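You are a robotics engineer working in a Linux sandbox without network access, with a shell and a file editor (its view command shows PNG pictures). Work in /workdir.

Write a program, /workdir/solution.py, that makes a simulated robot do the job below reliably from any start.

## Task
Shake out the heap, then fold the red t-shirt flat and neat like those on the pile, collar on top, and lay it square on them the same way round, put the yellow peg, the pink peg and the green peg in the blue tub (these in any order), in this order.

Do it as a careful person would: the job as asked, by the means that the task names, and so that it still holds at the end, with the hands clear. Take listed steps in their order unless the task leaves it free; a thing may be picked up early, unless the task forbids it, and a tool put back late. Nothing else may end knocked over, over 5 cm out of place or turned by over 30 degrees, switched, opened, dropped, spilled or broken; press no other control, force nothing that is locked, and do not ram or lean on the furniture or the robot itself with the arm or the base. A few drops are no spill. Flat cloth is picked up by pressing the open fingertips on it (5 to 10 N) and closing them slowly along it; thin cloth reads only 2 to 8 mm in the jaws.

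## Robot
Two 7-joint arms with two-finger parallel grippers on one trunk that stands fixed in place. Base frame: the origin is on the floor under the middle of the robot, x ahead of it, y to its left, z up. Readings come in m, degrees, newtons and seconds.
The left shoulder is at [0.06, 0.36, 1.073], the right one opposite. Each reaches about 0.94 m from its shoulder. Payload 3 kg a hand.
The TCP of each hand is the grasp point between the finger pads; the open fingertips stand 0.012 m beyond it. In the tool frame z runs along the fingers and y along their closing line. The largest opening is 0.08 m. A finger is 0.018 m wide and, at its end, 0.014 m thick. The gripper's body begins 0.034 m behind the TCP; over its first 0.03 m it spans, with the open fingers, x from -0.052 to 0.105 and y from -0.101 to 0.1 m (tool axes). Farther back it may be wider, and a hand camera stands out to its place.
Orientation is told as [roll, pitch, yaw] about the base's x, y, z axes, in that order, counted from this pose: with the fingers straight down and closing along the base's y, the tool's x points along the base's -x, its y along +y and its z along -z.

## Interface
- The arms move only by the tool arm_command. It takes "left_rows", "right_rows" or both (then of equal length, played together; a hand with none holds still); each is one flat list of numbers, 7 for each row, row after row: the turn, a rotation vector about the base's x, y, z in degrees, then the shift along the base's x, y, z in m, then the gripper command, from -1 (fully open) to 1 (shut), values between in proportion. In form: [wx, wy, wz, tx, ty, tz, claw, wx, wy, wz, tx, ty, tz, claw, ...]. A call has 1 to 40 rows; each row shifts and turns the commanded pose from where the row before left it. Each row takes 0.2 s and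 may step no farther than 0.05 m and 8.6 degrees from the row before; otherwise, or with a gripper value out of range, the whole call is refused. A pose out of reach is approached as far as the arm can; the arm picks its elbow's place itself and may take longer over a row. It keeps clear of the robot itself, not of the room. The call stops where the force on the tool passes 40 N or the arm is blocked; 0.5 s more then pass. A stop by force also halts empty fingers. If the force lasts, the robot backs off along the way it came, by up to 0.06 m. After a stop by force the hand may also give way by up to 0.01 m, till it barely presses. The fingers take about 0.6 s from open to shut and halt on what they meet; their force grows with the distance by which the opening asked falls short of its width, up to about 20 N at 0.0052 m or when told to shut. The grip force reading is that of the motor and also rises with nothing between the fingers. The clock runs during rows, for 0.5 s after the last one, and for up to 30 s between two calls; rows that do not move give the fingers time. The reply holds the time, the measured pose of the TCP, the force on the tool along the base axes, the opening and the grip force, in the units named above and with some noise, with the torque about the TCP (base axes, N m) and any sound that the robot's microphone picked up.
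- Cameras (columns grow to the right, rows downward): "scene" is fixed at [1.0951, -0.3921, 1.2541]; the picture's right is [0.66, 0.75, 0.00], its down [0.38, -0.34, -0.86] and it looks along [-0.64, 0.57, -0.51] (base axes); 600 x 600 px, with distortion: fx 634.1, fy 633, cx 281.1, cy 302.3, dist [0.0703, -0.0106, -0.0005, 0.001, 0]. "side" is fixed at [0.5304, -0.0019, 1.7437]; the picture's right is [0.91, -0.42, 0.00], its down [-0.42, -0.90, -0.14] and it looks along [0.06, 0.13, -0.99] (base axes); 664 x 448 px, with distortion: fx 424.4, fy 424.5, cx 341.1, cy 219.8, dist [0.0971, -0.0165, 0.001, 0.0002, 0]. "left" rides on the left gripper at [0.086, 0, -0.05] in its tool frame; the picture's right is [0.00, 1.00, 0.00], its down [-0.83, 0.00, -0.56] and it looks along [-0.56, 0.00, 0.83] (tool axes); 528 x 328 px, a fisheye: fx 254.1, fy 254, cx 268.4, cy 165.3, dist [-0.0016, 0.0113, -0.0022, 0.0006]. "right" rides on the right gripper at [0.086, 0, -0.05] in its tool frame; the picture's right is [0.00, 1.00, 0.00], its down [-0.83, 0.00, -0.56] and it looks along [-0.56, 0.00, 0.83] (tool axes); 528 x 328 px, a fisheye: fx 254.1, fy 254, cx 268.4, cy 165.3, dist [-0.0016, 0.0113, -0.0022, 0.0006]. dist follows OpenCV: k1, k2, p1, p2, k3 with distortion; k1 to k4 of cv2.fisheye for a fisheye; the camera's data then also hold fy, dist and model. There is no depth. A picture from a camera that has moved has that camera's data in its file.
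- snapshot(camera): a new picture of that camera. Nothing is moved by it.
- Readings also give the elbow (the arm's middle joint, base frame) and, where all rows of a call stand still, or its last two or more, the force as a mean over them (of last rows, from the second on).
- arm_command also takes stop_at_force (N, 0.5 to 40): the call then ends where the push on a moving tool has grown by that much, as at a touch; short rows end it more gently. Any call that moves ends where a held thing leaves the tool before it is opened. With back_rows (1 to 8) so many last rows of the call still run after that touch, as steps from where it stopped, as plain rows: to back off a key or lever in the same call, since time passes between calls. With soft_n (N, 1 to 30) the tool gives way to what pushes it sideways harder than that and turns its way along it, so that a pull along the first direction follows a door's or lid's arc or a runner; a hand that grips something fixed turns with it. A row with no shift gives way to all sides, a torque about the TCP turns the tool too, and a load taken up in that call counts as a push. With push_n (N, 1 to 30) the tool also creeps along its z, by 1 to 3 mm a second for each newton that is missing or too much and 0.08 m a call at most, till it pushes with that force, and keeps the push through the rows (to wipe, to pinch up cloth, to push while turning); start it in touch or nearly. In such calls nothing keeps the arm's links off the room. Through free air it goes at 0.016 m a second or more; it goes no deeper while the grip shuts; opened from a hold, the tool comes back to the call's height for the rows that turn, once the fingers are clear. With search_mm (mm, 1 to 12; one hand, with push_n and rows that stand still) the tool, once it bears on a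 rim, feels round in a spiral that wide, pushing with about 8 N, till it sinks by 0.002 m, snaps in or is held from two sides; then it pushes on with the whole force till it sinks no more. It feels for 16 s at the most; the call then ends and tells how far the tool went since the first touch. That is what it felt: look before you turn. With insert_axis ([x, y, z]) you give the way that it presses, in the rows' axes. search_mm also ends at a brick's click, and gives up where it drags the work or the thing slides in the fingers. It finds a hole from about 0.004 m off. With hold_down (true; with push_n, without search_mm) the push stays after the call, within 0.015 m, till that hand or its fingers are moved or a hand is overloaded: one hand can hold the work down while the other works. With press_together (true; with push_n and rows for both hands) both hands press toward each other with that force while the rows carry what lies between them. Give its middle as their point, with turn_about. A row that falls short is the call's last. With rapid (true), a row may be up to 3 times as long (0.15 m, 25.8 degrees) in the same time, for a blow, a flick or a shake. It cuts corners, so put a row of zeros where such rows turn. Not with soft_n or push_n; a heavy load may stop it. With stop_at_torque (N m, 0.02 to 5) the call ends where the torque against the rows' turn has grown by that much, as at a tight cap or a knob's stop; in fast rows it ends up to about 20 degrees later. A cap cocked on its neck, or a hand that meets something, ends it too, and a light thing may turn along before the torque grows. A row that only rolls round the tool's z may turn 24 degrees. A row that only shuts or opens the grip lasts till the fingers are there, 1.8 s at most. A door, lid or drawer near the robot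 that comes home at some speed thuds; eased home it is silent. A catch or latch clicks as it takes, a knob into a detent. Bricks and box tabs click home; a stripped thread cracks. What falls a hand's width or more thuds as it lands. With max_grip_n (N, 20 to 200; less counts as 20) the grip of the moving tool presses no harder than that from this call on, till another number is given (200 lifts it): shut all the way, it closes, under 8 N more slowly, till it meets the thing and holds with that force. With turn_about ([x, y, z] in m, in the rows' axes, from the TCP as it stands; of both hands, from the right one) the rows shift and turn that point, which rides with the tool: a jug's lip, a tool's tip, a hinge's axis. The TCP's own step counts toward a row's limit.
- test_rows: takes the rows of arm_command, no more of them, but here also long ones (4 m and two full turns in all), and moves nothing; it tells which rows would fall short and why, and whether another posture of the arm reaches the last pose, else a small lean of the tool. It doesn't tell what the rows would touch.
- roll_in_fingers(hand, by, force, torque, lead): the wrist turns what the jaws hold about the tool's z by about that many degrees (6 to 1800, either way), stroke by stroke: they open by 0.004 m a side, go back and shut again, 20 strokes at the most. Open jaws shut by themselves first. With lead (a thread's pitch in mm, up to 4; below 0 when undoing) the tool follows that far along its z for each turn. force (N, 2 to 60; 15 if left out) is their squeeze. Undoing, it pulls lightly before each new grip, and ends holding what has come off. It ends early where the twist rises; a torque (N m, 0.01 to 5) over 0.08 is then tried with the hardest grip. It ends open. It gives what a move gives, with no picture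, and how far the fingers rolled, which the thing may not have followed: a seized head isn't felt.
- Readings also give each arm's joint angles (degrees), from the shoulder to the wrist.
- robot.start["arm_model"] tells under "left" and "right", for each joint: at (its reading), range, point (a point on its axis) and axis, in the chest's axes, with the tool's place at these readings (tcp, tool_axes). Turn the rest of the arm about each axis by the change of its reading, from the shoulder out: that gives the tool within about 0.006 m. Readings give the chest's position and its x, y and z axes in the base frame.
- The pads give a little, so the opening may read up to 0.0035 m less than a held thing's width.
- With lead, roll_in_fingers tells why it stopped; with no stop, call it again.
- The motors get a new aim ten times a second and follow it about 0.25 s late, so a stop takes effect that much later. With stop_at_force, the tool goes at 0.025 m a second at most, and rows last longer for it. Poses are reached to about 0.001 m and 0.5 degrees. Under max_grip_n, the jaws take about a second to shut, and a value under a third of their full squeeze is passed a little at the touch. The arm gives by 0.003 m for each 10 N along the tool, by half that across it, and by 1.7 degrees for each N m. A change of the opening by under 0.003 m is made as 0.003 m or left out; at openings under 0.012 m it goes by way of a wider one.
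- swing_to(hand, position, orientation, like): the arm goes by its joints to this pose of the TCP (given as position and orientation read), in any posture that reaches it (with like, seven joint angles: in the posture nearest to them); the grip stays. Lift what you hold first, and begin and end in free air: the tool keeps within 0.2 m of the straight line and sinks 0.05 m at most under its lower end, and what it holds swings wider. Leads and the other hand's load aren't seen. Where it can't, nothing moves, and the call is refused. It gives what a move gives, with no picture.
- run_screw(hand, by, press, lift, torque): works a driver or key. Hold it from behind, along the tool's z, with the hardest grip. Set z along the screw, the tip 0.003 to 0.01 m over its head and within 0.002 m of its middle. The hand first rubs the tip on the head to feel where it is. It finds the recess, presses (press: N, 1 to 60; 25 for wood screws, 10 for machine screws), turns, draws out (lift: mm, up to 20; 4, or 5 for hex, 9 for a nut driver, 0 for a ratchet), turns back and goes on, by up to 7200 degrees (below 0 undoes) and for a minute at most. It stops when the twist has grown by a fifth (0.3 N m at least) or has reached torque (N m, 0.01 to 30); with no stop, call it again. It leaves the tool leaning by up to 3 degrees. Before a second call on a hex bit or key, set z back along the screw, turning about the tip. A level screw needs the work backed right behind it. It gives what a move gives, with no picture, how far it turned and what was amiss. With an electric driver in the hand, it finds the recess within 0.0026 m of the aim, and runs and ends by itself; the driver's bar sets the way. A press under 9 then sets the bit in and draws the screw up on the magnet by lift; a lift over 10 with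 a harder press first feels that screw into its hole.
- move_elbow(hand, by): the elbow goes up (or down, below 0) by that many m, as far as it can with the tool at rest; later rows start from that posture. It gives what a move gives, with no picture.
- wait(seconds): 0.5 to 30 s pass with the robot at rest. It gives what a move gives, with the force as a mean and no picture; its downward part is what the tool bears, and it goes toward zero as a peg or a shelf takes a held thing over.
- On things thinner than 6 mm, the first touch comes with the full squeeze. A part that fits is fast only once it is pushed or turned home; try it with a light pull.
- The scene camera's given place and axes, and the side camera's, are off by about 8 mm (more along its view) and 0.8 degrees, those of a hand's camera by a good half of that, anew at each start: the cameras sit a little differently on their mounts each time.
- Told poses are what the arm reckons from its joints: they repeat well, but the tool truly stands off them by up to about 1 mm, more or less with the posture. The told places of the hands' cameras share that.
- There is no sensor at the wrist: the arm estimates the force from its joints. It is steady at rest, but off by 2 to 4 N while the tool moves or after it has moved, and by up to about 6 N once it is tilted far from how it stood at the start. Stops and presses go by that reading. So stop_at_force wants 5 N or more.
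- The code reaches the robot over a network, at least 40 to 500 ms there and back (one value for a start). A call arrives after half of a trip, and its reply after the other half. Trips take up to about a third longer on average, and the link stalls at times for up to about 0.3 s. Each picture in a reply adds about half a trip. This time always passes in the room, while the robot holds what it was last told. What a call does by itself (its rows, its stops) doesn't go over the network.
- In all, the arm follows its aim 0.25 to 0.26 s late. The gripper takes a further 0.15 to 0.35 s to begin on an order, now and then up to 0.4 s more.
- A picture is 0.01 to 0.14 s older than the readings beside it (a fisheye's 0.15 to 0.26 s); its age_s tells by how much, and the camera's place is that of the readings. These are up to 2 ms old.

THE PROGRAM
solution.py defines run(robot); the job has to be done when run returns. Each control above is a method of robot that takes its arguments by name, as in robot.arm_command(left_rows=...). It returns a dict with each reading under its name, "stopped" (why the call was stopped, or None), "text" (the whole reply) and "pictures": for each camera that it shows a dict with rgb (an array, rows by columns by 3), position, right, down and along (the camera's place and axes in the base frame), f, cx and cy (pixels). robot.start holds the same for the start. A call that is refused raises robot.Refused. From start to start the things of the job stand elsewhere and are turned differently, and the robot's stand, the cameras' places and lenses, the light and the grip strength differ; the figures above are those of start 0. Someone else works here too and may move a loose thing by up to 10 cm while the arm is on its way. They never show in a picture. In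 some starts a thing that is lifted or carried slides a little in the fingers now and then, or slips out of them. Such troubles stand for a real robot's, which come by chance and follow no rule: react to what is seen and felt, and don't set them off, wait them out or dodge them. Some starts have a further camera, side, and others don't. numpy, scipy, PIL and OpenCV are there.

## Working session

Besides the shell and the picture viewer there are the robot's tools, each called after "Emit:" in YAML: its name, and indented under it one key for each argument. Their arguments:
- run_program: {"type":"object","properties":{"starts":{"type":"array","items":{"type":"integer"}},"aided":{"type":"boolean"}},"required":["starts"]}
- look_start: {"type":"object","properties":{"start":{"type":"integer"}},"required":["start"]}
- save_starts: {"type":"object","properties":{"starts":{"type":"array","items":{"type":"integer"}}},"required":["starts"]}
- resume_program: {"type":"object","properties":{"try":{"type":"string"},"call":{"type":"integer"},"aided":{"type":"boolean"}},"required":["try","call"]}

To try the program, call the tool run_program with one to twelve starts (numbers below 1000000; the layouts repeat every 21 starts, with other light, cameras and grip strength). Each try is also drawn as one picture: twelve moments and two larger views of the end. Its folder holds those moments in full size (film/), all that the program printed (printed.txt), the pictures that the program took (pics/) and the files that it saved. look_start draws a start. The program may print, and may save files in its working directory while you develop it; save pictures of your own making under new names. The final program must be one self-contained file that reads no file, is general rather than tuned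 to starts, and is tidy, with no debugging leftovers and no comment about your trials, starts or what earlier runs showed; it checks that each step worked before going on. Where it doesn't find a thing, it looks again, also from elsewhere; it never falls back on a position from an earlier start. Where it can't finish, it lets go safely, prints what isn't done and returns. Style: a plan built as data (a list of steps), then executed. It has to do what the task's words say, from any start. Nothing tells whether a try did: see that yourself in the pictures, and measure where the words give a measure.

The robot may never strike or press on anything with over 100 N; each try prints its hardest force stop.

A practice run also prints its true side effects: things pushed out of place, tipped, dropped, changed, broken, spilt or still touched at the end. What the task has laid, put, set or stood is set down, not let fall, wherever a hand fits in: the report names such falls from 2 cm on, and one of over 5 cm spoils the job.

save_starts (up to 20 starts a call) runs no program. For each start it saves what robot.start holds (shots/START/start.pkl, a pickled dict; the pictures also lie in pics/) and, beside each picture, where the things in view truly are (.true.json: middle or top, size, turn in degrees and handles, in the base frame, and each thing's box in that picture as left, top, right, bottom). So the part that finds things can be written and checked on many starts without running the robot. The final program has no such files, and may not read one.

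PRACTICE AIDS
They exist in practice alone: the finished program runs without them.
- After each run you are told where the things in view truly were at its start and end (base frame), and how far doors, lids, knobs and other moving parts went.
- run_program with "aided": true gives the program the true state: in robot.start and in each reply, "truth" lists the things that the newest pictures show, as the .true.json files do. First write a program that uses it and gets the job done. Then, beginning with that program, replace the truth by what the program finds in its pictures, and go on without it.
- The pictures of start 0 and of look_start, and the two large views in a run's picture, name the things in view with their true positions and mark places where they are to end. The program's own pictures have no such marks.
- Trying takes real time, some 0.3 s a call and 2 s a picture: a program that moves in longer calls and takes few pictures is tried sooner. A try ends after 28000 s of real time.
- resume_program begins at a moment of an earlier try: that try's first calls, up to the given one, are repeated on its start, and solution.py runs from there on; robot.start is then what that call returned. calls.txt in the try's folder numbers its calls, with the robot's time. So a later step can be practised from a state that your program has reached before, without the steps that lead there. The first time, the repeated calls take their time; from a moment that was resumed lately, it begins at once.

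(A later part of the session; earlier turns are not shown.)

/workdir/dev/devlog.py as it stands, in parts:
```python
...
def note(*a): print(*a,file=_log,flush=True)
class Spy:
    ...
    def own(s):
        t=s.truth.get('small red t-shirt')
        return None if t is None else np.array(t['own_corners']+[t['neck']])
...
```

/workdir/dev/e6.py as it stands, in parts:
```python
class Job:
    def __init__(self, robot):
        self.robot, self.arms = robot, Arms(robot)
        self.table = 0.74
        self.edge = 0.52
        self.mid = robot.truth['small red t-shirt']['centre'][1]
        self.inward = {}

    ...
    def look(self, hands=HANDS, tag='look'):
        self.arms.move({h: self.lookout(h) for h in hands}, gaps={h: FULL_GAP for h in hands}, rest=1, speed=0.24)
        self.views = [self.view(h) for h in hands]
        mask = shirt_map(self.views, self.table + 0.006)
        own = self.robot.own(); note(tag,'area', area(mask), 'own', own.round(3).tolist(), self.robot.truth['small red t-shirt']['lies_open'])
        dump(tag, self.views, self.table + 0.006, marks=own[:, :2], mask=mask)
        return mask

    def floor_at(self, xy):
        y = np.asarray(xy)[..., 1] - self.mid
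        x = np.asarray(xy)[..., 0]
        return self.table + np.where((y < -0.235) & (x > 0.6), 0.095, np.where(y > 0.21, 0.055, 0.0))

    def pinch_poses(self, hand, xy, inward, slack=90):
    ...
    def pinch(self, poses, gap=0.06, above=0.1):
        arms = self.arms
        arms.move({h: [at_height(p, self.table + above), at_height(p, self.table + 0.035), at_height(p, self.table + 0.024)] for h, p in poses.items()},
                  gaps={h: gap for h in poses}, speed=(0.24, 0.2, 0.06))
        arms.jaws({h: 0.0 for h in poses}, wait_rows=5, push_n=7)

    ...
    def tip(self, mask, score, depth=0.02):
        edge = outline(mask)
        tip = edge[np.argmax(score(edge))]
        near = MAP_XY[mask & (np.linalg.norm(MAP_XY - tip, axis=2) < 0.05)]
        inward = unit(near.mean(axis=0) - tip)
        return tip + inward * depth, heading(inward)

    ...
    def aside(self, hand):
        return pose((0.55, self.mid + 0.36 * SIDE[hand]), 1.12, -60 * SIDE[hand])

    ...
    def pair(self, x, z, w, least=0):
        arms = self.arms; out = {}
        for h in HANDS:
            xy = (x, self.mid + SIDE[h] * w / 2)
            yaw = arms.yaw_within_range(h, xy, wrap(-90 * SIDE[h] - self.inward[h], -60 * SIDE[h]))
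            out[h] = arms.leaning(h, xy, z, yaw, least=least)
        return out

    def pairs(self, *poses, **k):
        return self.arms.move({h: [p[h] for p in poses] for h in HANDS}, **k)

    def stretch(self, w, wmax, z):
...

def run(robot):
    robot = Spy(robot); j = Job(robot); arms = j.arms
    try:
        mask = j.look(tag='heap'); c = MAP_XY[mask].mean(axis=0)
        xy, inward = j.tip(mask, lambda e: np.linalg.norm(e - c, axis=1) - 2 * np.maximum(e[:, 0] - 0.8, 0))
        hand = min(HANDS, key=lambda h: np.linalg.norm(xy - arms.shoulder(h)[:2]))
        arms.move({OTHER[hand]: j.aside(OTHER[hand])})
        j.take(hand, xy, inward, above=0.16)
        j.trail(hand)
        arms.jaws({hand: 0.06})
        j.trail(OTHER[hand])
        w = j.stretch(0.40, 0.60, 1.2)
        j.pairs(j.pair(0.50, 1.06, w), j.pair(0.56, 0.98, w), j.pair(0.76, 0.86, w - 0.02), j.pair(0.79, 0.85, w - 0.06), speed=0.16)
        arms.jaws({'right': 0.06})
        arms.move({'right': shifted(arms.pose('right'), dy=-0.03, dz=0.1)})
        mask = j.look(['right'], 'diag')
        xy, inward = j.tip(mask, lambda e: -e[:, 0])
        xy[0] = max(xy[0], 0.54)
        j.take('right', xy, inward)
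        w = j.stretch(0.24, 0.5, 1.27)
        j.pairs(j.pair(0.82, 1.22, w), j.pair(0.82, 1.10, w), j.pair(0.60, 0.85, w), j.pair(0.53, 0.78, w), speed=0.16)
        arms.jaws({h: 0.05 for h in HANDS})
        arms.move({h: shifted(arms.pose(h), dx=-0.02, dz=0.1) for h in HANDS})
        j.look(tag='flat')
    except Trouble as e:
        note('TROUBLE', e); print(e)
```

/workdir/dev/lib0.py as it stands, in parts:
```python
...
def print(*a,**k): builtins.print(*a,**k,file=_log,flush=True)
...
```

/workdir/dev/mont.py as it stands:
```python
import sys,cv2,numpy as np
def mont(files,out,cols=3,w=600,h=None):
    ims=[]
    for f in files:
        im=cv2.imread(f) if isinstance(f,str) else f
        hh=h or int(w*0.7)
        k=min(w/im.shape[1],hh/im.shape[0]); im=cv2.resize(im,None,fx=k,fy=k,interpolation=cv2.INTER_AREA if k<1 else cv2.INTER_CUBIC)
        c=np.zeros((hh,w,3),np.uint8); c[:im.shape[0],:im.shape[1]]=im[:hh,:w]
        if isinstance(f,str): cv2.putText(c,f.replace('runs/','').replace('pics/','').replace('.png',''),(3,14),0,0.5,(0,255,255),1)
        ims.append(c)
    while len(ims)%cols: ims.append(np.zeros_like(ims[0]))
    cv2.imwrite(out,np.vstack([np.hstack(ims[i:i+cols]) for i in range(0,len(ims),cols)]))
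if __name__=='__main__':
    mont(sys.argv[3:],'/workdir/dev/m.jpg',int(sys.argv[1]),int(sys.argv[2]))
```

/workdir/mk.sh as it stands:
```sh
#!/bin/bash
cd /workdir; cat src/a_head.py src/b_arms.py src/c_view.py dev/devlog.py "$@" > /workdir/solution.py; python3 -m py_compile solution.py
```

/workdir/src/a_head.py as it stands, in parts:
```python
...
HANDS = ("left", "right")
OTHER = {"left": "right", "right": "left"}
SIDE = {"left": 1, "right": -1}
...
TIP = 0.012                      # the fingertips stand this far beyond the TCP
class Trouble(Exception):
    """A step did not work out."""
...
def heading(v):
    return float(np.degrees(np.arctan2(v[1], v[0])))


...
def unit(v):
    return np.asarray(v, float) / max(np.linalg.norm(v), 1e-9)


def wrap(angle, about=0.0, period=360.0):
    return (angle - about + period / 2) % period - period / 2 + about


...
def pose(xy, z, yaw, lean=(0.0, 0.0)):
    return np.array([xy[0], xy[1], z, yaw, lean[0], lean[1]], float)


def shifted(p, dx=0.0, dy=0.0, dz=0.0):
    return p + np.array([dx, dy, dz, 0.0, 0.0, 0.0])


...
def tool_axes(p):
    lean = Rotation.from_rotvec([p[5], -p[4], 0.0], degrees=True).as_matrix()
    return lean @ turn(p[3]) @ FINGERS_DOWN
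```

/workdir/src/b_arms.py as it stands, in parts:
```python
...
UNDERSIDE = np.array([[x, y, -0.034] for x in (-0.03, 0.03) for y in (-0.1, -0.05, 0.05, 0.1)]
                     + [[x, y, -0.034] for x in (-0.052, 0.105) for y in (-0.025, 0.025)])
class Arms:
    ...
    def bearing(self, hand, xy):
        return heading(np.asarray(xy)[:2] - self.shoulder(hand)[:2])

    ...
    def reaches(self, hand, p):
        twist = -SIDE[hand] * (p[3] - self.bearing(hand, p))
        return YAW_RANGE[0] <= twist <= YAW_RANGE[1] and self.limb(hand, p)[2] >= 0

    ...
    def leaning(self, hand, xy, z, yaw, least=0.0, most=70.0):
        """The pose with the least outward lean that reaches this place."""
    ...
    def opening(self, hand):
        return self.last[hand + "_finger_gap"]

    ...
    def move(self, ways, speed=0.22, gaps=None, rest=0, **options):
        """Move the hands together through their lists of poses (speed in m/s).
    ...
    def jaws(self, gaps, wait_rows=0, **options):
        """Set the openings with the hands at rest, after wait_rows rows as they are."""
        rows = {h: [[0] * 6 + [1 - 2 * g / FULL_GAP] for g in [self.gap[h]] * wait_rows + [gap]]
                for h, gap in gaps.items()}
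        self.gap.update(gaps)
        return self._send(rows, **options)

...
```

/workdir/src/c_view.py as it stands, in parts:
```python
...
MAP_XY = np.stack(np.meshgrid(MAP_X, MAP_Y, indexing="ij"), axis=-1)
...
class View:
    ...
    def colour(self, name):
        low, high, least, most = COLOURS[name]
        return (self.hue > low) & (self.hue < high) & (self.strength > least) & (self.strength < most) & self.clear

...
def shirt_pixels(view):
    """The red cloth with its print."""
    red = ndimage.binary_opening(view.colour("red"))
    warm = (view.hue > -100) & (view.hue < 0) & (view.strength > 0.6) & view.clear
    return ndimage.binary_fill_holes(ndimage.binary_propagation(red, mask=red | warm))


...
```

View /workdir/start0/pics/000_scene.png

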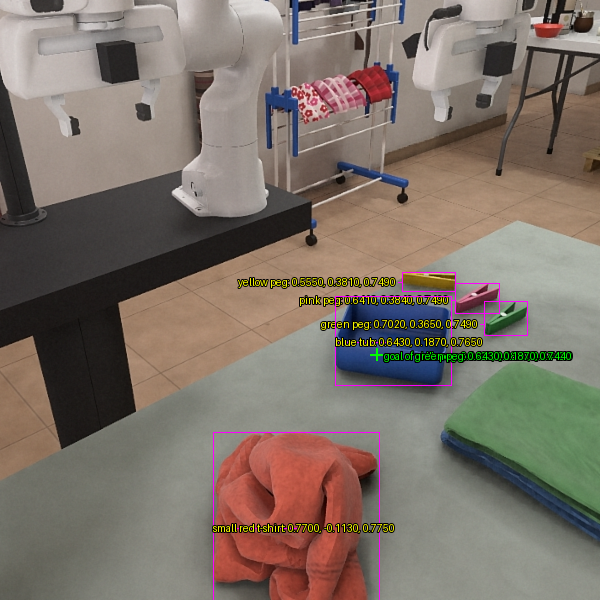

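```bash
cd /workdir && cat dev/strip.py && ls runs/ && ls runs/009_start19 && cat runs/009_start19/log.txt | cut -c1-260
```

```text
import sys,glob,cv2,numpy as np,os
# rows = runs, columns = the dumped top views
pat=sys.argv[1]; w=int(sys.argv[2]) if len(sys.argv)>2 else 380; sel=sys.argv[3] if len(sys.argv)>3 else ':'
rows=[]
for d in sorted(glob.glob(f'/workdir/runs/{pat}'),key=lambda d:(d.split('/')[-1][:3],int(d.split('start')[-1].split('_')[0]))):
    fs=eval(f"sorted(glob.glob(d+'/v*.jpg'))[{sel}]"); ims=[]
    for f in fs:
        im=cv2.imread(f); im=cv2.resize(im,(w,int(im.shape[0]*w/im.shape[1])),interpolation=cv2.INTER_AREA)
        cv2.putText(im,d.split('start')[-1]+' '+os.path.basename(f)[1:-4],(3,14),0,0.5,(0,255,255),1); ims.append(im)
    if ims: rows.append(np.hstack(ims))
W=max(r.shape[1] for r in rows)
cv2.imwrite('/workdir/dev/m.jpg',np.vstack([np.pad(r,((0,0),(0,W-r.shape[1]),(0,0))) for r in rows]))
003_start39
004_start0
005_start0
005_start2
005_start6
005_start7
006_start0
006_start6
006_start7
007_start0
007_start12
007_start13
007_start17
007_start19
007_start2
007_start7
007_start8
008_start0
008_start19
008_start2
008_start3
008_start7
008_start8
009_start0
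009_start1
009_start15
009_start19
009_start2
009_start20
009_start3
009_start7
calls.txt
film
film.png
log.txt
pics
printed.txt
solution.py
v01_heap.jpg
v01_heap.pkl
v02_trail.jpg
v02_trail.pkl
v03_trail.jpg
v03_trail.pkl
v04_diag.jpg
v04_diag.pkl
v05_flat.jpg
v05_flat.pkl
  #1 t=3.5 w=2  L[0.679 0.19  1.17 ][  0   0 -90]F[-0.8 -1.1 -0.5] 80.0mm 0.0N R[ 0.68 -0.21  1.17][ 0  0 90]F[-0.7  1.9  1.7] 80.0mm 0.1N  
heap area 0.029044 own [[0.846, -0.005, 0.741], [0.774, -0.014, 0.741], [0.718, 0.089, 0.741], [0.822, -0.086, 0.741], [0.683, 0.013, 0.745]] 0.2
  #4 t=6.6 w=7  R[ 0.55 -0.37  1.12][ 0  0 60]F[ 0.8 -0.2  1.3] 80.0mm 0.2N  
take left [  0.714   0.082   0.752 -83.352   0.     -0.   ] -83.35197735140882
  #5 t=9.9 w=13  L[0.714 0.082 0.765][  0   0 -84]F[-0.5 -0.8  0.3] 60.0mm 0.0N  
  #6 t=14.9 w=41 {'push_n': 7} L[0.716 0.081 0.754][  0   0 -83]F[-0.5 -0.5  7.5] 3.7mm 35.0N  
  #7 t=18.8 w=69  L[ 0.658 -0.109  1.354][ 28 -20 -95]F[-1.  -1.8 -2.3] 3.7mm 35.5N R[ 0.55  -0.369  1.12 ][ 0  0 60]F[-1.6  0.6  0.8] 80.0mm 0.0N  
  #8 t=22.3 w=99 {'rapid': True} L[ 0.658 -0.11   1.354][ 28 -20 -96]F[-1.3 -1.8 -0.8] 3.7mm 35.4N  
hang [[0.603, -0.191, 0.902], [0.628, -0.212, 1.061], [0.659, -0.109, 1.352], [0.679, -0.118, 0.915], [0.707, -0.059, 1.151]]
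  #9 t=26.7 w=131  L[0.63  0.261 0.901][  0   0 -90]F[-0.4 -1.4 -2.3] 3.7mm 34.8N  
  #10 t=28.9 w=145  R[ 0.68 -0.21  1.17][ 0  0 90]F[-1.   2.5  1.4] 80.0mm 0.1N  
trail area 0.06594 own [[0.589, -0.15, 0.742], [0.566, -0.018, 0.761], [0.63, 0.262, 0.898], [0.682, -0.075, 0.741], [0.633, 0.157, 0.742]] 0.32
take right [ 0.58  -0.134  0.752 84.882  0.     0.   ] 84.88173234234873
  #12 t=32.6 w=171  R[ 0.579 -0.133  0.763][ 0  0 85]F[-0.5  0.7  2. ] 60.0mm 0.1N  
  #13 t=36.1 w=213 {'push_n': 7} R[ 0.58  -0.133  0.754][ 0  0 85]F[-0.7  1.1  5.9] 3.8mm 34.7N  
  #14 t=37.9 w=234  L[0.629 0.261 0.901][  0   0 -90]F[ 0.  -0.9 -0.2] 59.8mm 0.0N  
  #15 t=42.0 w=263  L[0.551 0.349 1.121][  0   0 -60]F[ 0.1 -0.8 -0.9] 79.8mm 0.2N R[0.66  0.09  1.358][-27 -19  95]F[0.2 0.5 1.1] 3.8mm 34.7N  
  #16 t=45.8 w=285 {'rapid': True} R[0.661 0.09  1.358][-27 -19  95]F[ 0.3  0.8 -0.5] 3.8mm 35.1N  
hang [[0.668, 0.09, 1.345], [0.709, 0.067, 1.143], [0.658, 0.172, 0.912], [0.602, 0.112, 1.051], [0.734, 0.141, 0.954]]
  #17 t=50.0 w=328  R[ 0.629 -0.28   0.9  ][ 0  0 90]F[0.4 2.  0.6] 3.8mm 35.3N  
  #18 t=52.2 w=357  L[0.68 0.19 1.17][  0   0 -90]F[-0.8 -1.7 -0.2] 79.8mm 0.0N  
trail area 0.07604799999999999 own [[0.63, -0.285, 0.886], [0.675, -0.142, 0.742], [0.636, 0.151, 0.752], [0.571, -0.053, 0.741], [0.704, 0.056, 0.742]] 0.34
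take left [   0.629    0.14     0.752 -101.419    1.98     9.802] -116.41871516127638
  #20 t=55.9 w=398  L[0.629 0.141 0.764][   0   10 -102]F[ 0.4 -0.8  1. ] 59.8mm 0.1N  
  #21 t=58.3 w=418 {'push_n': 7} L[0.629 0.142 0.754][   0   10 -102]F[0.1 0.  0.3] 9.3mm 0.3N stopped in row 6 (left hand): the force on the tool passed its limit at 40 N (the readings 
  #22 t=61.7 w=445  L[0.621 0.19  1.2  ][ 13  -8 -76]F[-1.1 -2.8 -0.4] 4.2mm 34.6N R[ 0.62  -0.209  1.2  ][-14  -4  90]F[0.1 2.4 0. ] 3.8mm 35.1N  
  #23 t=66.0 w=477 {'stop_at_force': 5} L[0.621 0.262 1.2  ][ 13  -8 -76]F[-0.1 -6.  -1. ] 4.2mm 35.1N R[ 0.62  -0.284  1.2  ][-14  -4  90]F[0.5 6.4 1.7] 3.8mm 35.1N stopped in row 17 (left hand): the force on the tool changed by as much as was asked; the  
  #24 t=67.0 w=484  L[0.619 0.249 1.201][ 14  -7 -76]F[-1.  -2.  -1.8] 4.2mm 35.1N R[ 0.62  -0.269  1.2  ][-15  -2  90]F[1.4 1.2 2.7] 3.8mm 34.9N  
  #25 t=69.5 w=501 {'rapid': True} L[0.62  0.249 1.201][ 14  -7 -76]F[ 0.  -2.9 -0.5] 4.2mm 34.5N R[ 0.62  -0.269  1.2  ][-15  -2  90]F[0.6 1.2 0.5] 3.8mm 35.1N  
stretched 0.5163 [[0.625, -0.273, 1.187], [0.639, -0.059, 1.046], [0.616, 0.262, 1.2], [0.605, -0.111, 0.909], [0.612, 0.127, 1.005]]
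  #26 t=74.3 w=532  L[0.79  0.219 0.85 ][  0   0 -75]F[-1.6 -0.8 -1.6] 4.2mm 34.8N R[ 0.79  -0.238  0.85 ][ 0  0 90]F[-1.   1.3  1.4] 3.8mm 35.0N  
  #27 t=76.3 w=552  R[ 0.789 -0.238  0.85 ][ 0  0 90]F[0.1 1.5 1. ] 60.3mm 0.1N  
  #28 t=77.8 w=566  R[ 0.789 -0.268  0.949][ 0  0 90]F[-0.1  0.4  0.6] 60.3mm 0.1N  
  #29 t=80.1 w=588  R[ 0.68  -0.209  1.171][ 0  0 90]F[-0.6  0.5  0.6] 80.0mm 0.1N  
diag area 0.104116 own [[0.781, -0.251, 0.742], [0.697, -0.062, 0.741], [0.786, 0.231, 0.851], [0.528, -0.113, 0.748], [0.625, 0.13, 0.742]] 0.62
take right [ 0.54  -0.114  0.752 28.412  0.     0.   ] 28.412069005944446
  #31 t=83.8 w=627  R[ 0.539 -0.115  0.764][ 0  0 29]F[-0.6  0.3  1.6] 60.0mm 0.1N  
  #32 t=87.5 w=654 {'push_n': 7} R[ 0.54  -0.114  0.754][ 0  0 29]F[-0.9  0.7  5.6] 3.4mm 34.9N  
  #33 t=91.3 w=680  L[0.62  0.11  1.269][ 12 -10 -76]F[-1.  -2.1 -0.6] 4.2mm 35.2N R[ 0.619 -0.131  1.267][-14  -6  90]F[-0.4  0.3 -0.4] 3.2mm 35.4N  
  #34 t=97.4 w=710 {'stop_at_force': 5} L[0.62  0.239 1.269][ 12 -10 -76]F[-0.1 -5.7 -0.9] 4.2mm 34.9N R[ 0.619 -0.261  1.267][-14  -6  90]F[-0.4  3.4  0.8] 3.2mm 34.8N  
  #35 t=98.5 w=716  L[0.62  0.226 1.27 ][ 13  -7 -76]F[-0.6 -0.4 -1.2] 4.2mm 34.9N R[ 0.62  -0.245  1.27 ][-15  -3  90]F[-0.9  0.7  0.8] 3.2mm 35.2N  
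  #36 t=101.7 w=734 {'rapid': True} L[0.62  0.226 1.27 ][ 13  -7 -76]F[-0.6 -2.5 -0.7] 4.2mm 34.8N R[ 0.62  -0.246  1.269][-15  -3  90]F[-0.2  2.   1.3] 3.2mm 35.4N  
stretched 0.46919999999999995 [[0.637, -0.147, 0.941], [0.625, 0.155, 0.961], [0.616, 0.238, 1.27], [0.621, -0.251, 1.263], [0.61, 0.003, 1.173]]
  #37 t=108.5 w=777  L[0.53  0.225 0.78 ][  0   0 -75]F[ 1.  -1.  -0.7] 4.2mm 35.2N R[ 0.53  -0.244  0.782][ 0  0 90]F[-0.8  1.8  1.3] 3.2mm 34.7N  
  #38 t=110.5 w=787  L[0.53  0.225 0.78 ][  0   0 -75]F[ 0.9 -0.7 -0.3] 49.9mm 0.0N R[ 0.53  -0.244  0.782][ 0  0 90]F[-0.9  1.5  1.1] 50.6mm 0.0N  
  #39 t=112.7 w=789  L[0.511 0.224 0.88 ][  0   0 -75]F[-1.5 -0.7 -1.4] 49.9mm 0.0N R[ 0.509 -0.244  0.882][ 0  0 90]F[-0.8  1.3  0.5] 50.6mm 0.1N  
  #40 t=116.1 w=791  L[0.68 0.19 1.17][  0   0 -90]F[-0.1 -1.  -0.8] 79.8mm 0.0N R[ 0.68 -0.21  1.17][ 0  0 90]F[-0.4  1.1  0.7] 80.0mm 0.1N  
flat area 0.11168 own [[0.812, -0.15, 0.743], [0.809, 0.15, 0.742], [0.515, 0.233, 0.747], [0.52, -0.245, 0.741], [0.559, 0.003, 0.741]] 0.74
```

```bash
cd /workdir && python3 dev/strip.py '009_*' 400 '3:' && cp dev/m.jpg dev/m1.jpg && python3 -c "
import json
t=json.load(open('shots/0/pics/000_side.true.json'))
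print(json.dumps(t)[:3500])"
```

```text
{"time_s": 0.0, "things": [{"name": "small red t-shirt", "centre": [0.77, -0.113, 0.775], "corners": [[0.769, -0.206, 0.747], [0.874, -0.122, 0.747], [0.764, 0.007, 0.751], [0.664, -0.084, 0.742]], "top_z": 0.857, "own_corners": [[0.763, -0.157, 0.741], [0.743, -0.107, 0.742], [0.76, 0.003, 0.741], [0.828, -0.153, 0.741]], "lies_open": 0.18, "neck": [0.771, -0.083, 0.796], "box": [406, 233, 505, 318]}, {"name": "yellow peg", "centre": [0.555, 0.381, 0.749], "size": [0.084, 0.023, 0.018], "yaw": -144.0, "tilt": 0, "foot_top_z": [0.74, 0.758], "box": [272, 113, 295, 147]}, {"name": "peg tub", "top": [0.643, 0.187, 0.744], "size": [0.114, 0.134], "yaw": -58.0}, {"name": "pink peg", "centre": [0.641, 0.384, 0.749], "size": [0.084, 0.023, 0.018], "yaw": -94.0, "tilt": 0, "foot_top_z": [0.74, 0.758], "box": [303, 97, 322, 132]}, {"name": "green peg", "centre": [0.702, 0.365, 0.749], "size": [0.084, 0.023, 0.018], "yaw": -90.0, "tilt": 0, "foot_top_z": [0.74, 0.758], "box": [328, 94, 348, 128]}, {"name": "blue tub", "centre": [0.643, 0.187, 0.765], "size": [0.12, 0.14, 0.05], "yaw": -58.0, "tilt": 0, "foot_top_z": [0.74, 0.79], "box": [313, 147, 386, 223]}]}
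```

View /workdir/runs/009_start19/v05_flat.jpg

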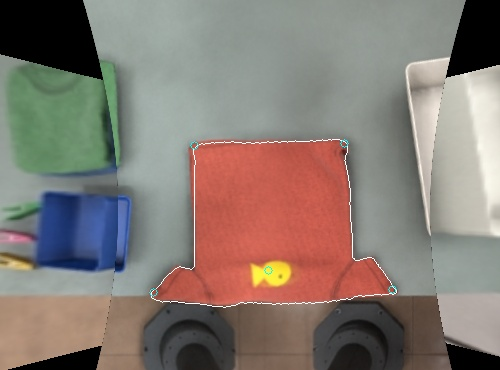

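View /workdir/start0/pics/000_side.png

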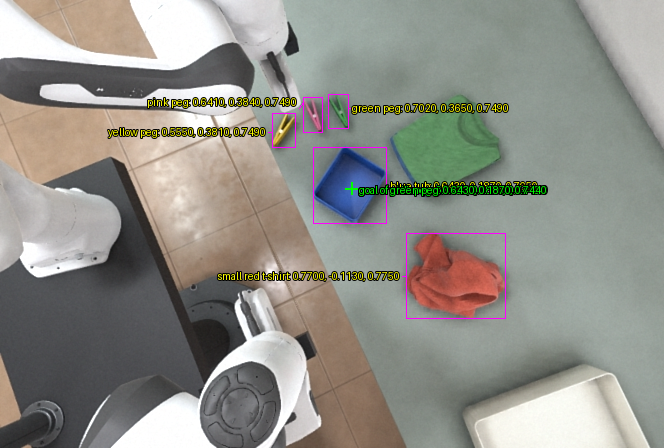

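```bash
cd /workdir && tail -3 runs/009_start19/calls.txt | cut -c1-200; tail -3 runs/009_start7/calls.txt | cut -c1-200; tail -2 runs/009_start7/log.txt | cut -c1-300
python3 - <<'E'
s=open('dev/e6.py').read()
job=s[:s.index('def run(robot):')]
job=job.replace("self.mid = robot.truth['small red t-shirt']['centre'][1]","self.mid = None")
open('dev/job6.py','w').write(job)
E
cat > dev/e7.py <<'E'

def run(robot):
    robot = Spy(robot); j = Job(robot); arms = j.arms
    try:
        j.mid = (arms.pose('left')[1] + arms.pose('right')[1]) / 2
        mask = j.look(tag='before'); own = robot.own()[:, :2]
        front = sum((v.colour('yellow') & shirt_pixels(v)).sum() for v in j.views) > 60
        note('front', front)
        c = MAP_XY[mask].mean(axis=0)
        hem = sorted(own[:2], key=lambda p: -p[1]); poses = {}
        for h, p in zip(HANDS, hem):
            xy, inward = j.tip(mask, lambda e: -np.linalg.norm(e - p - 0.05 * unit(p - c), axis=1), depth=0.022)
            poses[h] = j.pinch_poses(h, xy, inward)[0][1]; j.inward[h] = wrap(inward - poses[h][3])
        j.pinch(poses)
        w = j.stretch(0.24, 0.36, 1.27)
        w += 0.015
        if front:
            j.pairs(j.pair(0.93, 1.24, w), j.pair(0.93, 1.17, w), speed=0.16)
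            j.pairs(j.pair(0.80, 1.04, w), j.pair(0.62, 0.86, w), j.pair(0.52, 0.77, w), speed=0.16)
            arms.jaws({h: 0.05 for h in HANDS})
            arms.move({h: shifted(arms.pose(h), dx=-0.02, dz=0.1) for h in HANDS})
        else:
            j.pairs(j.pair(0.53, 1.24, w), j.pair(0.53, 1.17, w), speed=0.16)
            j.pairs(j.pair(0.66, 1.04, w), j.pair(0.84, 0.86, w), j.pair(0.88, 0.80, w), speed=0.16)
            arms.jaws({h: 0.05 for h in HANDS})
            arms.move({h: j.pair(0.86, 0.90, w)[h] for h in HANDS})
        j.look(tag='flat')
    except Trouble as e:
        note('TROUBLE', e); print(e)
E
./mk.sh dev/job6.py dev/e7.py && python3 dev/fake.py 19; tail -12 /tmp/fake/log.txt | cut -c1-200
```

```text
40 116.1 s arm_command
41 116.4 s snapshot
42 117.0 s snapshot
40 123.5 s arm_command
41 124.0 s snapshot
42 124.7 s snapshot
  #40 t=123.5 w=901  L[0.68  0.163 1.171][  0   0 -90]F[-0.3 -0.6  2.2] 79.5mm 0.2N R[ 0.679 -0.237  1.171][ 0  0 90]F[1.8 1.1 0.4] 79.5mm 0.0N  
flat area 0.10477199999999999 own [[0.807, 0.101, 0.742], [0.801, -0.209, 0.751], [0.52, -0.27, 0.741], [0.523, 0.21, 0.744], [0.566, -0.027, 0.744]] 0.72
  #1 t=3.3 w=0  L[0.68  0.445 1.17 ][  0   0 -90]F[0. 0. 0.] 80.0mm 0.1N R[0.68  0.045 1.17 ][-4 -3 90]F[0. 0. 0.] 80.0mm 0.1N  
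before area 0.03464 own [[0.846, -0.005, 0.741], [0.774, -0.014, 0.741], [0.718, 0.089, 0.741], [0.822, -0.086, 0.741], [0.683, 0.013, 0.745]] 0.2
front False
Traceback (most recent call last):
  File "/workdir/dev/fake.py", line 21, in <module>
    runpy.run_path('/workdir/solution.py')['run'](Fake(int(sys.argv[1])))
    ~~~~~~~~~~~~~~~~~~~~~~~~~~~~~~~~~~~~~~~~~~~~~^^^^^^^^^^^^^^^^^^^^^^^^
  File "/workdir/solution.py", line 506, in run
    poses[h] = j.pinch_poses(h, xy, inward)[0][1]; j.inward[h] = wrap(inward - poses[h][3])
               ~~~~~~~~~~~~~~~~~~~~~~~~~~~~^^^
IndexError: list index out of range
```

Emit:
resume_program:
  try: "009_start19"
  call: 42
  aided: true

```text
start 19: the program ran to its end; ended at 158 s after 16 calls; force stops 1, the hardest at 40 N; side effects: none; picture: runs/010_start19/film.png
truly, at the start (base frame, m): small red t-shirt middle [0.767, -0.01, 0.772], its own corners (two of the hem, then the upper outer ends) [[0.846, -0.005, 0.741], [0.774, -0.014, 0.741], [0.718, 0.089, 0.741], [0.822, -0.086, 0.741]], the middle of its top edge [0.683, 0.013, 0.745], 20% lying open; yellow peg middle [0.58, 0.504, 0.749], turned -101.0 degrees; peg tub top [0.645, 0.342, 0.744], turned -96.0 degrees; pink peg middle [0.63, 0.505, 0.749], turned -95.0 degrees; green peg middle [0.687, 0.482, 0.749], turned -74.0 degrees; blue tub middle [0.645, 0.342, 0.765], turned -96.0 degrees
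truly, at the end (base frame, m): small red t-shirt middle [0.675, -0.011, 0.741], its own corners (two of the hem, then the upper outer ends) [[0.49, -0.156, 0.686], [0.487, 0.132, 0.69], [0.802, 0.177, 0.747], [0.795, -0.118, 0.754]], the middle of its top edge [0.871, -0.015, 0.744], 77% lying open; yellow peg middle [0.58, 0.504, 0.749], turned -101.0 degrees; peg tub top [0.645, 0.342, 0.744], turned -96.0 degrees; pink peg middle [0.63, 0.505, 0.749], turned -95.0 degrees; green peg middle [0.687, 0.482, 0.749], turned -74.0 degrees; blue tub middle [0.645, 0.342, 0.765], turned -96.0 degrees
```

Emit:
resume_program:
  try: "009_start7"
  call: 42
  aided: true

```text
start 7: the program ran to its end; ended at 171 s after 16 calls; force stops 0; side effects: none; picture: runs/011_start7/film.png
truly, at the start (base frame, m): small red t-shirt middle [0.77, -0.037, 0.775], its own corners (two of the hem, then the upper outer ends) [[0.777, 0.007, 0.741], [0.797, -0.043, 0.742], [0.779, -0.153, 0.741], [0.712, 0.003, 0.741]], the middle of its top edge [0.769, -0.066, 0.797], 18% lying open; yellow peg middle [0.584, 0.42, 0.749], turned -93.0 degrees; peg tub top [0.641, 0.296, 0.744], turned -94.0 degrees; pink peg middle [0.63, 0.442, 0.749], turned -83.0 degrees; green peg middle [0.684, 0.449, 0.749], turned -96.0 degrees; blue tub middle [0.641, 0.296, 0.765], turned -94.0 degrees
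truly, at the end (base frame, m): small red t-shirt middle [0.713, -0.027, 0.746], its own corners (two of the hem, then the upper outer ends) [[0.923, 0.13, 0.742], [0.926, -0.187, 0.742], [0.63, -0.184, 0.741], [0.641, 0.118, 0.741]], the middle of its top edge [0.523, -0.019, 0.742], 87% lying open; yellow peg middle [0.584, 0.42, 0.749], turned -93.0 degrees; peg tub top [0.641, 0.296, 0.744], turned -94.0 degrees; pink peg middle [0.63, 0.442, 0.749], turned -83.0 degrees; green peg middle [0.684, 0.449, 0.749], turned -96.0 degrees; blue tub middle [0.641, 0.296, 0.765], turned -94.0 degrees
```

```bash
cd /workdir; ls -la --time-style=full-iso runs/01*/log.txt
```

```text
-rw-r--r-- 1 agent agent 2389 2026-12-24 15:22:31.855215687 +0000 runs/010_start19/log.txt
-rw-r--r-- 1 agent agent 2387 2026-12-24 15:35:31.707180665 +0000 runs/011_start7/log.txt
```

```bash
cd /workdir; python3 dev/strip.py '01[01]_*' 500; cut -c1-250 runs/010_start19/log.txt; cut -c1-250 runs/011_start7/log.txt | tail -12
```

```text
  #1 t=118.5 w=345  L[0.679 0.19  1.17 ][  0   0 -90]F[ 0.2 -1.  -0.9] 79.8mm 0.0N R[ 0.68  -0.209  1.17 ][ 0  0 90]F[-1.   0.6  0.9] 80.0mm 0.0N  
before area 0.111756 own [[0.812, -0.15, 0.743], [0.809, 0.15, 0.742], [0.515, 0.233, 0.747], [0.52, -0.245, 0.741], [0.559, 0.003, 0.741]] 0.74
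front True
  #4 t=122.9 w=350  L[0.789 0.133 0.764][   0   10 -111]F[-0.3  0.8  0.1] 59.8mm 0.0N R[ 0.801 -0.137  0.764][  0   0 133]F[-1.4  0.4  0.9] 60.0mm 0.1N  
  #5 t=127.6 w=366 {'push_n': 7} L[0.79  0.134 0.756][   0   10 -111]F[ 0.2 -1.6  6.3] 4.3mm 35.0N R[ 0.801 -0.135  0.755][  0   0 133]F[0.4 1.5 6.7] 4.5mm 35.0N  
  #6 t=131.5 w=381  L[0.619 0.112 1.265][ 12 -10 -76]F[-1.7 -1.8 -1.5] 4.2mm 34.8N R[ 0.619 -0.132  1.266][-13  -6  91]F[ 0.   1.5 -0.2] 4.3mm 35.1N  
  #7 t=133.8 w=390 {'stop_at_force': 5} L[0.619 0.135 1.265][ 12 -10 -76]F[-1.  -4.1 -1.5] 4.2mm 34.6N R[ 0.619 -0.155  1.267][-14  -6  91]F[0.5 4.4 1.1] 4.3mm 34.9N stopped in row 7 (right hand): the force on the tool changed by as much as was asked
  #8 t=134.9 w=394  L[0.62  0.121 1.27 ][ 12  -9 -76]F[-1.2  0.7 -1.2] 4.2mm 35.0N R[ 0.621 -0.141  1.27 ][-14  -5  90]F[ 0.4 -0.4 -0.3] 4.3mm 35.3N  
  #9 t=137.4 w=405 {'rapid': True} L[0.621 0.121 1.269][ 12  -9 -76]F[ 0.9 -1.5 -0.1] 4.2mm 35.3N R[ 0.621 -0.141  1.269][-14  -5  90]F[-0.1  0.1  0.1] 4.3mm 35.2N  
stretched 0.26070000000000004 [[0.621, -0.158, 1.26], [0.63, 0.136, 1.252], [0.637, 0.159, 0.952], [0.641, -0.101, 0.962], [0.608, -0.02, 0.881]]
  #10 t=141.0 w=417  L[0.929 0.127 1.171][ 46 -22 -85]F[-1.6 -1.8 -0.8] 4.2mm 35.1N R[ 0.929 -0.148  1.171][-47 -10  94]F[2.5 0.7 0.2] 4.2mm 35.4N  
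  #11 t=145.7 w=432  L[0.52  0.128 0.77 ][  0   0 -75]F[ 1.4 -2.3 -0.1] 4.0mm 35.0N R[ 0.52  -0.148  0.771][ 0  0 90]F[-0.1  1.2  2. ] 4.2mm 35.2N  
  #12 t=151.5 w=446  L[0.52  0.129 0.77 ][  0   0 -75]F[ 0.9 -1.6 -0.6] 49.9mm 0.0N R[ 0.52  -0.148  0.77 ][ 0  0 90]F[-0.6  1.1  1.4] 50.2mm 0.0N  
  #13 t=153.7 w=452  L[0.5   0.128 0.87 ][  0   0 -75]F[-0.6 -0.6 -0.9] 49.9mm 0.1N R[ 0.5   -0.148  0.87 ][ 0  0 90]F[0.6 1.2 0.8] 50.2mm 0.1N  
  #14 t=157.1 w=456  L[0.679 0.19  1.17 ][  0   0 -90]F[-0.5 -0.3 -0.5] 79.8mm 0.1N R[ 0.68 -0.21  1.17][ 0  0 90]F[-1.   0.1  0.6] 80.0mm 0.1N  
flat area 0.11123999999999999 own [[0.49, -0.156, 0.686], [0.487, 0.132, 0.69], [0.802, 0.177, 0.747], [0.795, -0.118, 0.754], [0.871, -0.015, 0.744]] 0.77
  #5 t=140.9 w=635 {'push_n': 7} L[0.786 0.079 0.755][   0    0 -135]F[-0.8 -0.4  7.4] 4.7mm 7.9N R[ 0.786 -0.186  0.754][  0   0 -66]F[1.9 1.1 6.9] 4.3mm 9.6N  
  #6 t=144.9 w=652  L[0.62  0.085 1.265][ 13  -7 -91]F[-0.9 -0.3  1.3] 4.7mm 8.2N R[ 0.619 -0.156  1.265][ 15   1 -75]F[ 1.   1.4 -1.8] 4.0mm 9.1N  
  #7 t=147.3 w=659 {'stop_at_force': 5} L[0.619 0.11  1.266][ 13  -7 -91]F[ 0.1 -3.2  1.8] 4.7mm 8.1N R[ 0.618 -0.182  1.264][ 15   1 -75]F[ 0.7  5.5 -0.7] 4.0mm 8.5N stopped in row 7 (right hand): the force on the tool changed by as much as was aske
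  #8 t=148.5 w=662  L[0.62  0.094 1.27 ][ 13  -6 -91]F[-0.1 -0.4  1.6] 4.5mm 8.6N R[ 0.62  -0.169  1.27 ][ 15   1 -76]F[ 1.5  1.3 -0.8] 4.0mm 9.1N  
  #9 t=152.0 w=672 {'rapid': True} L[0.621 0.094 1.27 ][ 14  -6 -91]F[ 0.2 -0.3  1.2] 4.5mm 8.4N R[ 0.621 -0.168  1.269][ 15   1 -76]F[ 2.3  0.5 -0.6] 4.0mm 9.2N  
stretched 0.26180000000000003 [[0.627, 0.127, 1.264], [0.626, -0.183, 1.271], [0.645, -0.182, 0.921], [0.652, 0.107, 0.938], [0.596, -0.014, 0.867]]
  #10 t=155.1 w=679  L[0.529 0.102 1.171][  0   0 -90]F[-0.9 -2.1  1.7] 4.5mm 7.2N R[ 0.528 -0.175  1.172][  1   0 -74]F[ 2.3  2.1 -0.7] 4.0mm 8.5N  
  #11 t=159.7 w=693  L[0.881 0.102 0.799][ 24  -7 -91]F[-0.6 -0.4  0.9] 4.5mm 8.1N R[ 0.881 -0.176  0.8  ][ 17   1 -82]F[ 0.2  1.8 -2.3] 4.0mm 9.3N  
  #12 t=161.5 w=699  L[0.881 0.102 0.799][ 24  -7 -91]F[-0.8  0.3  1.1] 50.5mm 0.0N R[ 0.881 -0.175  0.801][ 17   1 -82]F[ 0.3  1.3 -1.8] 50.3mm 0.1N  
  #13 t=163.2 w=699  L[0.859 0.102 0.9  ][ 15  -5 -90]F[-0.8 -1.1  2.1] 50.5mm 0.0N R[ 0.86  -0.176  0.898][  7   1 -82]F[ 1.3  0.8 -1.7] 50.3mm 0.2N  
  #14 t=169.0 w=702  L[0.68  0.164 1.171][  0   0 -90]F[-1.  -0.6  2. ] 80.0mm 0.1N R[ 0.681 -0.237  1.171][ 0  0 90]F[ 2.9  0.4 -0.5] 80.0mm 0.0N  
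flat area 0.126664 own [[0.923, 0.13, 0.742], [0.926, -0.187, 0.742], [0.63, -0.184, 0.741], [0.641, 0.118, 0.741], [0.523, -0.019, 0.742]] 0.87
```

View /workdir/dev/m.jpg

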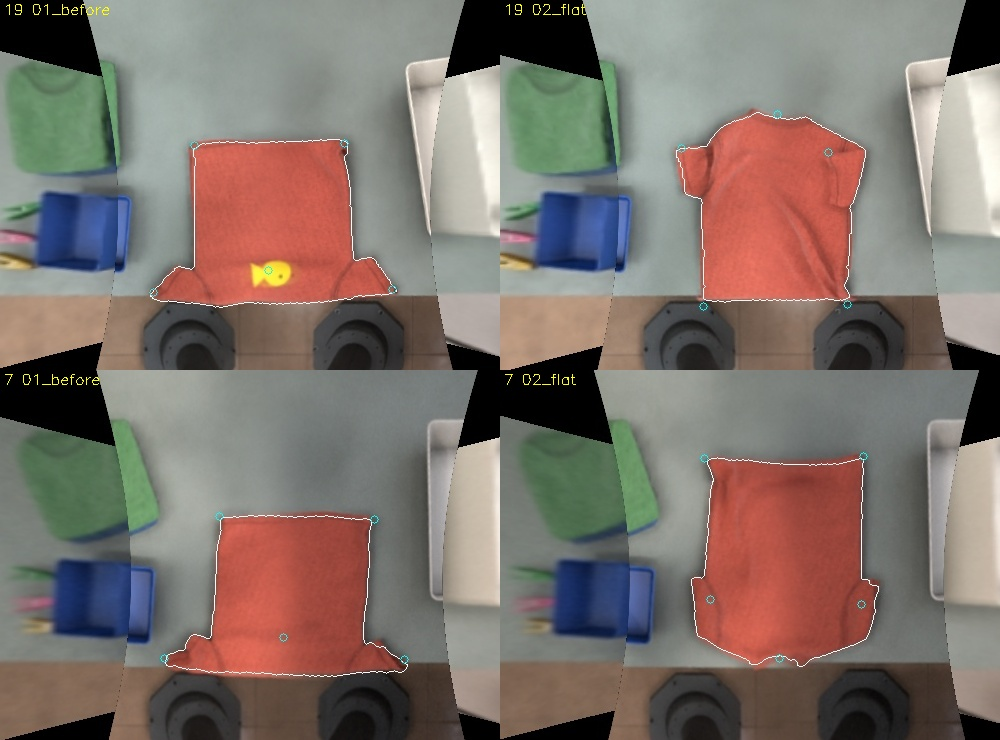

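```bash
cd /workdir && tail -1 runs/011_start7/calls.txt
cat > dev/fold.py <<'E'

def fold(j, moves, gap=0.04, rise=0.6, slack=30, tag=None, low=0.022):
    """moves: hand -> (start, end)"""
    arms = j.arms; poses = {}; ways = {}
    for h, (a, b) in moves.items():
        a, b = np.array(a), np.array(b)
        best = None
        for off in (0, 20, -20, 45, -45, 70, -70, 90):
            for flip in (0, 180):
                yaw = wrap(heading(b - a) + off + flip, arms.bearing(h, a) - SIDE[h] * 45)
                p = arms.leaning(h, a, j.table + TIP, yaw, most=30); q = arms.leaning(h, b, j.table + low, yaw, most=35)
                ok = all(arms.reaches(h, r) and ((u := r[:3] + UNDERSIDE @ tool_axes(r).T)[:, 2] > j.floor_at(u) + 0.002).all() for r in (p, q))
                cost = abs(off) / 45 + abs(yaw + 60 * SIDE[h]) / 200
                if ok and (best is None or cost < best[0]): best = cost, p, q
        if best is None: raise Trouble(f'no fold pose {h} {a} {b}')
        _, p, q = best; poses[h] = p; d = np.linalg.norm(b - a) / 2
        ways[h] = [shifted(p + (q - p) * (1 - np.cos(t)) / 2, dz=np.sin(t) * max(rise * d, 0.035)) for t in np.linspace(0, np.pi, 7)[1:]]
        note('fold', h, p, q)
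    j.pinch(poses, gap=gap)
    arms.move(ways, speed=0.12)
    note('held', [arms.opening(h) for h in moves])
    arms.jaws({h: 0.03 for h in moves})
    arms.move({h: shifted(arms.pose(h), dz=0.08) for h in moves}, speed=0.12)
E
cat > dev/e8.py <<'E'

def run(robot):
    robot = Spy(robot); j = Job(robot); arms = j.arms
    try:
        j.mid = -0.03
        mask = j.look(tag='before'); poses = {}
        for h in HANDS:
            xy = np.array([0.575, j.mid + SIDE[h] * 0.125]); inward = -30 * SIDE[h]
            poses[h] = j.pinch_poses(h, xy, inward, slack=0)[0][1]; j.inward[h] = wrap(-90 * SIDE[h] - poses[h][3])
        j.pinch(poses, gap=0.05)
        w = j.stretch(0.22, 0.32, 1.22) + 0.015
        j.pairs(j.pair(0.90, 1.18, w), j.pair(0.90, 1.11, w), speed=0.16)
        j.pairs(j.pair(0.78, 0.99, w), j.pair(0.62, 0.83, w), j.pair(0.57, 0.77, w), speed=0.16)
        arms.jaws({h: 0.05 for h in HANDS})
        arms.move({h: shifted(arms.pose(h), dz=0.1) for h in HANDS})
        mask = j.look(tag='flat'); own = robot.own()[:, :2]; yc = own[:2, 1].mean()
        for h in HANDS:
            g = SIDE[h]
            xy, inward = j.tip(mask, lambda e: g * e[:, 1], depth=0.015)
            arms.move({OTHER[h]: j.aside(OTHER[h])})
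            fold(j, {h: (xy, (xy[0], 2 * (yc + g * 0.095) - xy[1]))})
            mask = j.look(tag='sleeve')
            xy, inward = j.tip(mask, lambda e: g * e[:, 1] - 5 * abs(e[:, 0] - 0.83), depth=0.012)
            arms.move({OTHER[h]: j.aside(OTHER[h])})
            fold(j, {h: (xy, (xy[0], 2 * (yc + g * 0.09) - xy[1]))})
            mask = j.look(tag='side')
    except Trouble as e:
        note('TROUBLE', e); print(e)
E
./mk.sh dev/job6.py dev/fold.py dev/e8.py
```

```text
58 170.2 s snapshot
```

Emit:
resume_program:
  try: "011_start7"
  call: 58
  aided: true

```text
start 7: the program crashed; ended at 174 s after 3 calls; force stops 0; side effects: none; picture: runs/012_start7/film.png
truly, at the start (base frame, m): small red t-shirt middle [0.77, -0.037, 0.775], its own corners (two of the hem, then the upper outer ends) [[0.777, 0.007, 0.741], [0.797, -0.043, 0.742], [0.779, -0.153, 0.741], [0.712, 0.003, 0.741]], the middle of its top edge [0.769, -0.066, 0.797], 18% lying open; yellow peg middle [0.584, 0.42, 0.749], turned -93.0 degrees; peg tub top [0.641, 0.296, 0.744], turned -94.0 degrees; pink peg middle [0.63, 0.442, 0.749], turned -83.0 degrees; green peg middle [0.684, 0.449, 0.749], turned -96.0 degrees; blue tub middle [0.641, 0.296, 0.765], turned -94.0 degrees
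truly, at the end (base frame, m): small red t-shirt middle [0.713, -0.027, 0.746], its own corners (two of the hem, then the upper outer ends) [[0.923, 0.13, 0.742], [0.926, -0.187, 0.742], [0.63, -0.184, 0.741], [0.641, 0.118, 0.741]], the middle of its top edge [0.523, -0.019, 0.742], 87% lying open; yellow peg middle [0.584, 0.42, 0.749], turned -93.0 degrees; peg tub top [0.641, 0.296, 0.744], turned -94.0 degrees; pink peg middle [0.63, 0.442, 0.749], turned -83.0 degrees; green peg middle [0.684, 0.449, 0.749], turned -96.0 degrees; blue tub middle [0.641, 0.296, 0.765], turned -94.0 degrees
Traceback (most recent call last):
  File "solution.py", line 525, in run
    poses[h] = j.pinch_poses(h, xy, inward, slack=0)[0][1]; j.inward[h] = wrap(-90 * SIDE[h] - poses[h][3])
               ~~~~~~~~~~~~~~~~~~~~~~~~~~~~~~~~~~~~~^^^
IndexError: list index out of range
```

```bash
cd /workdir; python3 dev/mont.py 3 500 runs/012*/v*.jpg; cut -c1-230 runs/012*/log.txt
```

```text
  #1 t=171.9 w=151  L[0.68 0.17 1.17][  0   0 -90]F[-1.3 -0.7  2.2] 80.0mm 0.1N R[ 0.68 -0.23  1.17][ 0  0 90]F[ 1.6  0.  -1.3] 80.0mm 0.0N  
before area 0.126336 own [[0.923, 0.13, 0.742], [0.926, -0.187, 0.742], [0.63, -0.184, 0.741], [0.641, 0.118, 0.741], [0.523, -0.019, 0.742]] 0.87
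```

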